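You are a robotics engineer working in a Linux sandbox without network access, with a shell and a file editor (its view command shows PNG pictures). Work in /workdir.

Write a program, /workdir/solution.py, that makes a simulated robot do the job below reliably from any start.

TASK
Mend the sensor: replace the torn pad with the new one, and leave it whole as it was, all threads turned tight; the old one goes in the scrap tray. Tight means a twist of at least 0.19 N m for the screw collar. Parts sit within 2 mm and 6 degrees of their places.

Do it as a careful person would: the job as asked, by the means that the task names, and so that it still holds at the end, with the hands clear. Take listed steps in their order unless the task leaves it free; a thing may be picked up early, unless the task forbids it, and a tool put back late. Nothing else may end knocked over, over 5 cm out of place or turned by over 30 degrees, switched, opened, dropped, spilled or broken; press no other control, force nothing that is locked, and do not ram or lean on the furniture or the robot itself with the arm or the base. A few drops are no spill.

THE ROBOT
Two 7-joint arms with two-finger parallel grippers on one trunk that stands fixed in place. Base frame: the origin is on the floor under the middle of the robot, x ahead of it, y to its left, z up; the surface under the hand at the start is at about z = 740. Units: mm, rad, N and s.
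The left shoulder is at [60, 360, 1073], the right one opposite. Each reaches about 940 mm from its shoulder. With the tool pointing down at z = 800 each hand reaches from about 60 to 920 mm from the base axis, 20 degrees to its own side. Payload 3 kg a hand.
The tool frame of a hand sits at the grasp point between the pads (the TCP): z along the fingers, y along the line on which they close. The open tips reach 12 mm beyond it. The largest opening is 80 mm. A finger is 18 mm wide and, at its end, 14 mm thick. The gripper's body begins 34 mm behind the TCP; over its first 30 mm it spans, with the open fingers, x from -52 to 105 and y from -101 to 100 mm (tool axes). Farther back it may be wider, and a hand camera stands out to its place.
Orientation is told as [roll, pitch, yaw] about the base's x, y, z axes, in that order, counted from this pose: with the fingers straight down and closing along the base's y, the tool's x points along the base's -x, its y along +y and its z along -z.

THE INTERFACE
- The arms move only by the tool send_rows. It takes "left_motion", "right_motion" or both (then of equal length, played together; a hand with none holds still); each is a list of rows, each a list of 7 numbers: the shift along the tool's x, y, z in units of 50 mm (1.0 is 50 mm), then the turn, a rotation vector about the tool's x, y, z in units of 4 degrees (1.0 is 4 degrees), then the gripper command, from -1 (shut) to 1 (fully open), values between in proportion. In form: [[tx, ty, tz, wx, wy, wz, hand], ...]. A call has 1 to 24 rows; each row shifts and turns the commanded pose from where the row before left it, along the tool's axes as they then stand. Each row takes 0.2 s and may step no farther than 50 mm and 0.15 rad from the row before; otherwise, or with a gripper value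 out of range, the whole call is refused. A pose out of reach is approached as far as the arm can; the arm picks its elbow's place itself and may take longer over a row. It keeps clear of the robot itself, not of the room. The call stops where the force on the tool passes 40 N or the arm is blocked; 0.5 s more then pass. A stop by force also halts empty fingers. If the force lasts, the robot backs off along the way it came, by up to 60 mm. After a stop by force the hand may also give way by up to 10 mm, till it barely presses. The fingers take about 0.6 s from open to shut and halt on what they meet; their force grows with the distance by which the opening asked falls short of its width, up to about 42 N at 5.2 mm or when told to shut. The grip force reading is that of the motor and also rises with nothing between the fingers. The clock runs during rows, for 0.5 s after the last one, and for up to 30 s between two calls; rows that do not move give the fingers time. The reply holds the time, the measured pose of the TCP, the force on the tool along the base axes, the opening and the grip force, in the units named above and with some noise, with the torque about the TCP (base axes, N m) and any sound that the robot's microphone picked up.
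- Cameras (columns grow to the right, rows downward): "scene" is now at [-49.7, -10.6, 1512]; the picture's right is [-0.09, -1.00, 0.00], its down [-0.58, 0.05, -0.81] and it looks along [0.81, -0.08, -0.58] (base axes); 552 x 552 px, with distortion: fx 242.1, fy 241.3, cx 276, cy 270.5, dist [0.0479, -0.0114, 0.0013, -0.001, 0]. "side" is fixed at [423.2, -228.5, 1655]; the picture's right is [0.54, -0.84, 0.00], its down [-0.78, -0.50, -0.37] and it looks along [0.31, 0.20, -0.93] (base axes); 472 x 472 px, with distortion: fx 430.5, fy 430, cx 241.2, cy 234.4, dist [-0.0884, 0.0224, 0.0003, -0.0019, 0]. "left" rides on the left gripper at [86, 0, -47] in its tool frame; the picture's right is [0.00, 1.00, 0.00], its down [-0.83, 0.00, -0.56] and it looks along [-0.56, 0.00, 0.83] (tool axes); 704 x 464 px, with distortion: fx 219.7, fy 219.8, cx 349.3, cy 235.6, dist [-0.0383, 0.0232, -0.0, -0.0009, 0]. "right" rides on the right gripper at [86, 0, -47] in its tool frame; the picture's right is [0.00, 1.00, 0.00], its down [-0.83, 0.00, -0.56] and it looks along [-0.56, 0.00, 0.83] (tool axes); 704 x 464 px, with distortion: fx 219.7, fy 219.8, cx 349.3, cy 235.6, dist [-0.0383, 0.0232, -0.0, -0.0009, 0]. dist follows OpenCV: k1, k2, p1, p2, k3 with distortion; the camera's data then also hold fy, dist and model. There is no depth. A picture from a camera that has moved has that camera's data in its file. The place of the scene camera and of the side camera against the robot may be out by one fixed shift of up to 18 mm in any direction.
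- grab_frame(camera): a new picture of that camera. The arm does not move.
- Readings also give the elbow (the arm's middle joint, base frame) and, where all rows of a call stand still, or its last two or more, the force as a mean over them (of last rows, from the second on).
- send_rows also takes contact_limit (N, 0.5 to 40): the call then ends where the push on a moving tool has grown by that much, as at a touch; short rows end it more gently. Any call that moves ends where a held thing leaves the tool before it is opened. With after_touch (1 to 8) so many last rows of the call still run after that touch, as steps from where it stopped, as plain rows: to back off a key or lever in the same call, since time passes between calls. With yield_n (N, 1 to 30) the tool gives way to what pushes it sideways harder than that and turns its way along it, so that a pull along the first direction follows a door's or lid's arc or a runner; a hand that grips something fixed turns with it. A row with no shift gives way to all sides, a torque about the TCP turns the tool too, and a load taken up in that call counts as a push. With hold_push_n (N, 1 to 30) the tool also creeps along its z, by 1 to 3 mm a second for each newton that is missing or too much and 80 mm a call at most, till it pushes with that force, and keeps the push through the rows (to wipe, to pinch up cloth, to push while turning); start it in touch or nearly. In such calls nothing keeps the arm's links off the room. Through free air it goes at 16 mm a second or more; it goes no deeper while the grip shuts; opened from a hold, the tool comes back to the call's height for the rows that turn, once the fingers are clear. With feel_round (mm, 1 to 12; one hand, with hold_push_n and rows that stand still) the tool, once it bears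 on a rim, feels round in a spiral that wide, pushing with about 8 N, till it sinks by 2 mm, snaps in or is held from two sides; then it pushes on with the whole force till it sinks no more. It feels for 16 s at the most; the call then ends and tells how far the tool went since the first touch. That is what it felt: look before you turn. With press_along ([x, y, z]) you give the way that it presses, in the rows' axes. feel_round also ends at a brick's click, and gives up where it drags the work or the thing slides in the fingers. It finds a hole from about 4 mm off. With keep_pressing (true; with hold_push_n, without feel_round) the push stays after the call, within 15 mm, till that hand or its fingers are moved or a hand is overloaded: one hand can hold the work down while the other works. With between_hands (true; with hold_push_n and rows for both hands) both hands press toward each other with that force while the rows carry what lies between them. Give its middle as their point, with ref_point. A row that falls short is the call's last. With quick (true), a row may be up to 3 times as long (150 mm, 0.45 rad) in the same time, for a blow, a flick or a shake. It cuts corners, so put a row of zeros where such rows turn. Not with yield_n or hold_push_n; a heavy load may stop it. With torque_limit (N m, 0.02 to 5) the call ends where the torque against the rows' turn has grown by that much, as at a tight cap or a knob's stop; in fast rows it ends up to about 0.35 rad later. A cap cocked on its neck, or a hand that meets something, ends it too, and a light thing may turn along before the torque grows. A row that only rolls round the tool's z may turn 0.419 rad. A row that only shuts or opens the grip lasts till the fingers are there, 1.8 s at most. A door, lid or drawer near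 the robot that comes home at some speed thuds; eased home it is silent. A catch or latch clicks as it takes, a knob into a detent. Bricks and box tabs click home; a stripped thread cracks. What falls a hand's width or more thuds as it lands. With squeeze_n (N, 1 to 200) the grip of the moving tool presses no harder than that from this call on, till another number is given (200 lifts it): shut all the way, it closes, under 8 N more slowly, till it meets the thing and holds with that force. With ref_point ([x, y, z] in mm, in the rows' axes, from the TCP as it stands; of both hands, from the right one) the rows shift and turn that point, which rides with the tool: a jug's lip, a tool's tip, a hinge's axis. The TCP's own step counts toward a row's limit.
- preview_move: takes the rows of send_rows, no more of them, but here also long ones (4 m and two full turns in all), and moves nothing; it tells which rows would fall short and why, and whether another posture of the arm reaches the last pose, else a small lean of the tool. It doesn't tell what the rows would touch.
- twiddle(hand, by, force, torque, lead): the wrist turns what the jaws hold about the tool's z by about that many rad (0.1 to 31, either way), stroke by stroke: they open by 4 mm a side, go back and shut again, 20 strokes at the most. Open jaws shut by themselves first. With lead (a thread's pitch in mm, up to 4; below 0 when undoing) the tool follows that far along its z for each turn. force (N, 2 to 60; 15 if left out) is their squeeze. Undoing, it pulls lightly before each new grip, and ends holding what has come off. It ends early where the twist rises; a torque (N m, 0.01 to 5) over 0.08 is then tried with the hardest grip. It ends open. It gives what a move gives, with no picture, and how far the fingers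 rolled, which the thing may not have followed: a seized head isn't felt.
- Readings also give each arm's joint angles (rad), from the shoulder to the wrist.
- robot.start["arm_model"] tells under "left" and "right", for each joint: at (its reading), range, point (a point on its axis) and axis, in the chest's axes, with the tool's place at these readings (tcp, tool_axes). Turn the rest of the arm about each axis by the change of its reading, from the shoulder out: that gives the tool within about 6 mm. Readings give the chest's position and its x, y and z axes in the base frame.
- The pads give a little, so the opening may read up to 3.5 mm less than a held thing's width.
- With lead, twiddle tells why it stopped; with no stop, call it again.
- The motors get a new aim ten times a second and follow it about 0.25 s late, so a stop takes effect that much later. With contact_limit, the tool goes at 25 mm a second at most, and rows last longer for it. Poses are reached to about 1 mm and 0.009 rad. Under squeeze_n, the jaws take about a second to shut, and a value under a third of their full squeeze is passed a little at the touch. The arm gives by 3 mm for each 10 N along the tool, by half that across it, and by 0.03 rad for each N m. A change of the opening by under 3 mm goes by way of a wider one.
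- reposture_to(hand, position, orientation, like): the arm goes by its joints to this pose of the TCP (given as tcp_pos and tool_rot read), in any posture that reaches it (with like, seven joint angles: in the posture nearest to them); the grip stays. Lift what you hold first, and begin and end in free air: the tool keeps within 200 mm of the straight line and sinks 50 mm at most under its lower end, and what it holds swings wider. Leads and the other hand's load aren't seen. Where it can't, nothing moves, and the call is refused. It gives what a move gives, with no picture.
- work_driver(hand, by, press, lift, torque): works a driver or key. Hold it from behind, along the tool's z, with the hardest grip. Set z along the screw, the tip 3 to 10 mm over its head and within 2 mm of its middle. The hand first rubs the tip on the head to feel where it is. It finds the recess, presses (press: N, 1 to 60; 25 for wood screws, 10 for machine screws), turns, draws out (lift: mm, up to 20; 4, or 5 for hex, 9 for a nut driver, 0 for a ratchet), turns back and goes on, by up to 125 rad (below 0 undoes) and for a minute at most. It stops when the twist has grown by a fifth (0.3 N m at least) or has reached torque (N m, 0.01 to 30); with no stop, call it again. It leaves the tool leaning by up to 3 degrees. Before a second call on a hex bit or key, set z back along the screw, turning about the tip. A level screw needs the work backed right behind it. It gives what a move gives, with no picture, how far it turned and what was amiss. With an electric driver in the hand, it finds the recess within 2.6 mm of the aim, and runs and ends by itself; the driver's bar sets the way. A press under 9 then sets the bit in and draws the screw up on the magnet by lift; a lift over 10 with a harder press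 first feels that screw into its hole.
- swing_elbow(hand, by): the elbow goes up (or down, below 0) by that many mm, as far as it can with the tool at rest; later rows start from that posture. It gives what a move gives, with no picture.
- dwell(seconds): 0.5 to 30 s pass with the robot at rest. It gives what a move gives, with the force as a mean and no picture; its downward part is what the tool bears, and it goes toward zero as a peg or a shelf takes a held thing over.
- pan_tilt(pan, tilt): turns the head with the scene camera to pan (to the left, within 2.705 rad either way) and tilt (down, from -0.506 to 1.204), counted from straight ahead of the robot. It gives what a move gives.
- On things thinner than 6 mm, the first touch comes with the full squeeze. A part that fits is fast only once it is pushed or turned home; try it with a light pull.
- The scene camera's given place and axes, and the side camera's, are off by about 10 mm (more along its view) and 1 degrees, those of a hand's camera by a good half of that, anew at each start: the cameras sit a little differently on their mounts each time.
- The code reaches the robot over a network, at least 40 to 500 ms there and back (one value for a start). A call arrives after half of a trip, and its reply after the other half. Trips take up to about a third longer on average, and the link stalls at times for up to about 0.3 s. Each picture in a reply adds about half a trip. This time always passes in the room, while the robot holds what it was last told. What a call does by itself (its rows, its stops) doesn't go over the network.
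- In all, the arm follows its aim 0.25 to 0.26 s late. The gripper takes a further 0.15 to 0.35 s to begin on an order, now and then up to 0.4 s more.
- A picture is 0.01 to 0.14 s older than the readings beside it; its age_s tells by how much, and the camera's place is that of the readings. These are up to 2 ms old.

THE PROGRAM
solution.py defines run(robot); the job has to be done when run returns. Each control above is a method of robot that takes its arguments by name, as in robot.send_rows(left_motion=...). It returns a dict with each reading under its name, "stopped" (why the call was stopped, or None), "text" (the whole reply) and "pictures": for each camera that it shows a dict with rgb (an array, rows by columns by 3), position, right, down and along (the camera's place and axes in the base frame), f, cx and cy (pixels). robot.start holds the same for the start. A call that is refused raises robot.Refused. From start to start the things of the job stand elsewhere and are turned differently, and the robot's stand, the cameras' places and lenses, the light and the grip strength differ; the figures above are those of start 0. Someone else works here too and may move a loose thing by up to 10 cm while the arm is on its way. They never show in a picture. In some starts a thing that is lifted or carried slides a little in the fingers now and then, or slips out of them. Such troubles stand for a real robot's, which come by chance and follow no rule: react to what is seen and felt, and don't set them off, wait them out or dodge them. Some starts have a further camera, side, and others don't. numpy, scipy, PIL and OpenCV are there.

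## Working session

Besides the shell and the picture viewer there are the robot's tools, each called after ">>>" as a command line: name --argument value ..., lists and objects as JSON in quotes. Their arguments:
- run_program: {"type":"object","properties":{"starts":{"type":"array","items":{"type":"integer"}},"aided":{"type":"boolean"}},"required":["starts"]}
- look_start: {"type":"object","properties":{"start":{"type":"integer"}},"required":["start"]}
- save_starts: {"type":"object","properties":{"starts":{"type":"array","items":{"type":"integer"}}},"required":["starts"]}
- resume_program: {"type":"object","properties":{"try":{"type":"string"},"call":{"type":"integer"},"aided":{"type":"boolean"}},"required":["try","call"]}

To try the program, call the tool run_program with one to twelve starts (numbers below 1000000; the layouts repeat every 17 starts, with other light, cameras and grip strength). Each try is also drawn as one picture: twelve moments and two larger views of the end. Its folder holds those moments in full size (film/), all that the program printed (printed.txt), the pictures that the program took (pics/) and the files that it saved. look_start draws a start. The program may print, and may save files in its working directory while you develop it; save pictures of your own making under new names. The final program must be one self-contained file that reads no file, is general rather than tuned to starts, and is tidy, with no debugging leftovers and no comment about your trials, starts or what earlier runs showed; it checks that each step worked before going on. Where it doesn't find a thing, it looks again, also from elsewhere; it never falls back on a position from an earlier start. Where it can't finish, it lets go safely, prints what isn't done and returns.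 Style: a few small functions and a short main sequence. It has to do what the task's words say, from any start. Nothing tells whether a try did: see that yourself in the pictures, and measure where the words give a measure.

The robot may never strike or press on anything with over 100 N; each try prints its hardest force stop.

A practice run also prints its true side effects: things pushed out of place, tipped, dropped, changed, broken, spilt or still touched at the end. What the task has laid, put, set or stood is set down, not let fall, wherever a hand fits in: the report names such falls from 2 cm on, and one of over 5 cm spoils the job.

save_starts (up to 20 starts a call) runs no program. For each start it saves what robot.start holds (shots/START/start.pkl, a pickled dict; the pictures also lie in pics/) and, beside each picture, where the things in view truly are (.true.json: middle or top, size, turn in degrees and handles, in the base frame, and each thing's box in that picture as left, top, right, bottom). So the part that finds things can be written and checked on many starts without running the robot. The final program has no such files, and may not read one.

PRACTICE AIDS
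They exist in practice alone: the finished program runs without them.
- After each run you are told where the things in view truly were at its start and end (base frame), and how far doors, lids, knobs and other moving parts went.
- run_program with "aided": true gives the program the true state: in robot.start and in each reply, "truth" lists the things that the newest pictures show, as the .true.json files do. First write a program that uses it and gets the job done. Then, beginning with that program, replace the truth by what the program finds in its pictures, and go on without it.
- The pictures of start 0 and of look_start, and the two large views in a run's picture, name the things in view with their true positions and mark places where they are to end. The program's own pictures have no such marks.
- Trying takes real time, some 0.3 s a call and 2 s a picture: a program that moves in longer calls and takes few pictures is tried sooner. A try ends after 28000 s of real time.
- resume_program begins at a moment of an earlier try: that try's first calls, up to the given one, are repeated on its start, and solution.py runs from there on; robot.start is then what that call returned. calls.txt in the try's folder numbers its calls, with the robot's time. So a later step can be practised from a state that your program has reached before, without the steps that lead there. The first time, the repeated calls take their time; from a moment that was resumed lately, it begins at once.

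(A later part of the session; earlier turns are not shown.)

```bash
cd /workdir; cmp solution.py runs/048_start161/solution.py && cmp solution.py runs/046_start138/solution.py && echo "solution.py is the file of the last 24 tries"; grep -nE "open\(|pickle|truth|TEST|debug|imwrite|\.save\(" solution.py; grep -n "print(" solution.py; for d in runs/046_* runs/048_*; do echo "$(basename $d): left=$(grep -c 'left the tool' $d/printed.txt) grip=$(grep -c 'not rightly' $d/printed.txt) moved=$(grep -cE 'no longer where|lost from sight' $d/printed.txt) $(tail -1 $d/printed.txt)"; done
```

```text
solution.py is the file of the last 24 tries
982:                print(f'Trouble: {mishap}.')
1002:        print(f'Gave up: {trouble}.')
1005:    print('Not done: ' + ', '.join(step[0] for step in steps) + '.' if steps else 'The sensor is mended.')
046_start138: left=0 grip=1 moved=0 The sensor is mended.
046_start139: left=0 grip=0 moved=0 The sensor is mended.
046_start140: left=0 grip=0 moved=0 The sensor is mended.
046_start141: left=0 grip=1 moved=1 The sensor is mended.
046_start142: left=0 grip=0 moved=1 The sensor is mended.
046_start143: left=0 grip=0 moved=0 The sensor is mended.
046_start144: left=3 grip=0 moved=0 The sensor is mended.
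046_start145: left=0 grip=0 moved=1 The sensor is mended.
046_start146: left=0 grip=0 moved=0 The sensor is mended.
046_start147: left=0 grip=0 moved=1 The sensor is mended.
046_start148: left=0 grip=0 moved=0 The sensor is mended.
046_start149: left=0 grip=0 moved=0 The sensor is mended.
048_start150: left=0 grip=0 moved=0 The sensor is mended.
048_start151: left=0 grip=0 moved=1 The sensor is mended.
048_start152: left=0 grip=0 moved=1 The sensor is mended.
048_start153: left=0 grip=0 moved=0 The sensor is mended.
048_start154: left=0 grip=0 moved=0 The sensor is mended.
048_start155: left=3 grip=0 moved=0 The sensor is mended.
048_start156: left=0 grip=0 moved=0 The sensor is mended.
048_start157: left=0 grip=0 moved=0 The sensor is mended.
048_start158: left=0 grip=0 moved=0 The sensor is mended.
048_start159: left=0 grip=0 moved=0 The sensor is mended.
048_start160: left=0 grip=0 moved=0 The sensor is mended.
048_start161: left=0 grip=0 moved=0 The sensor is mended.
```

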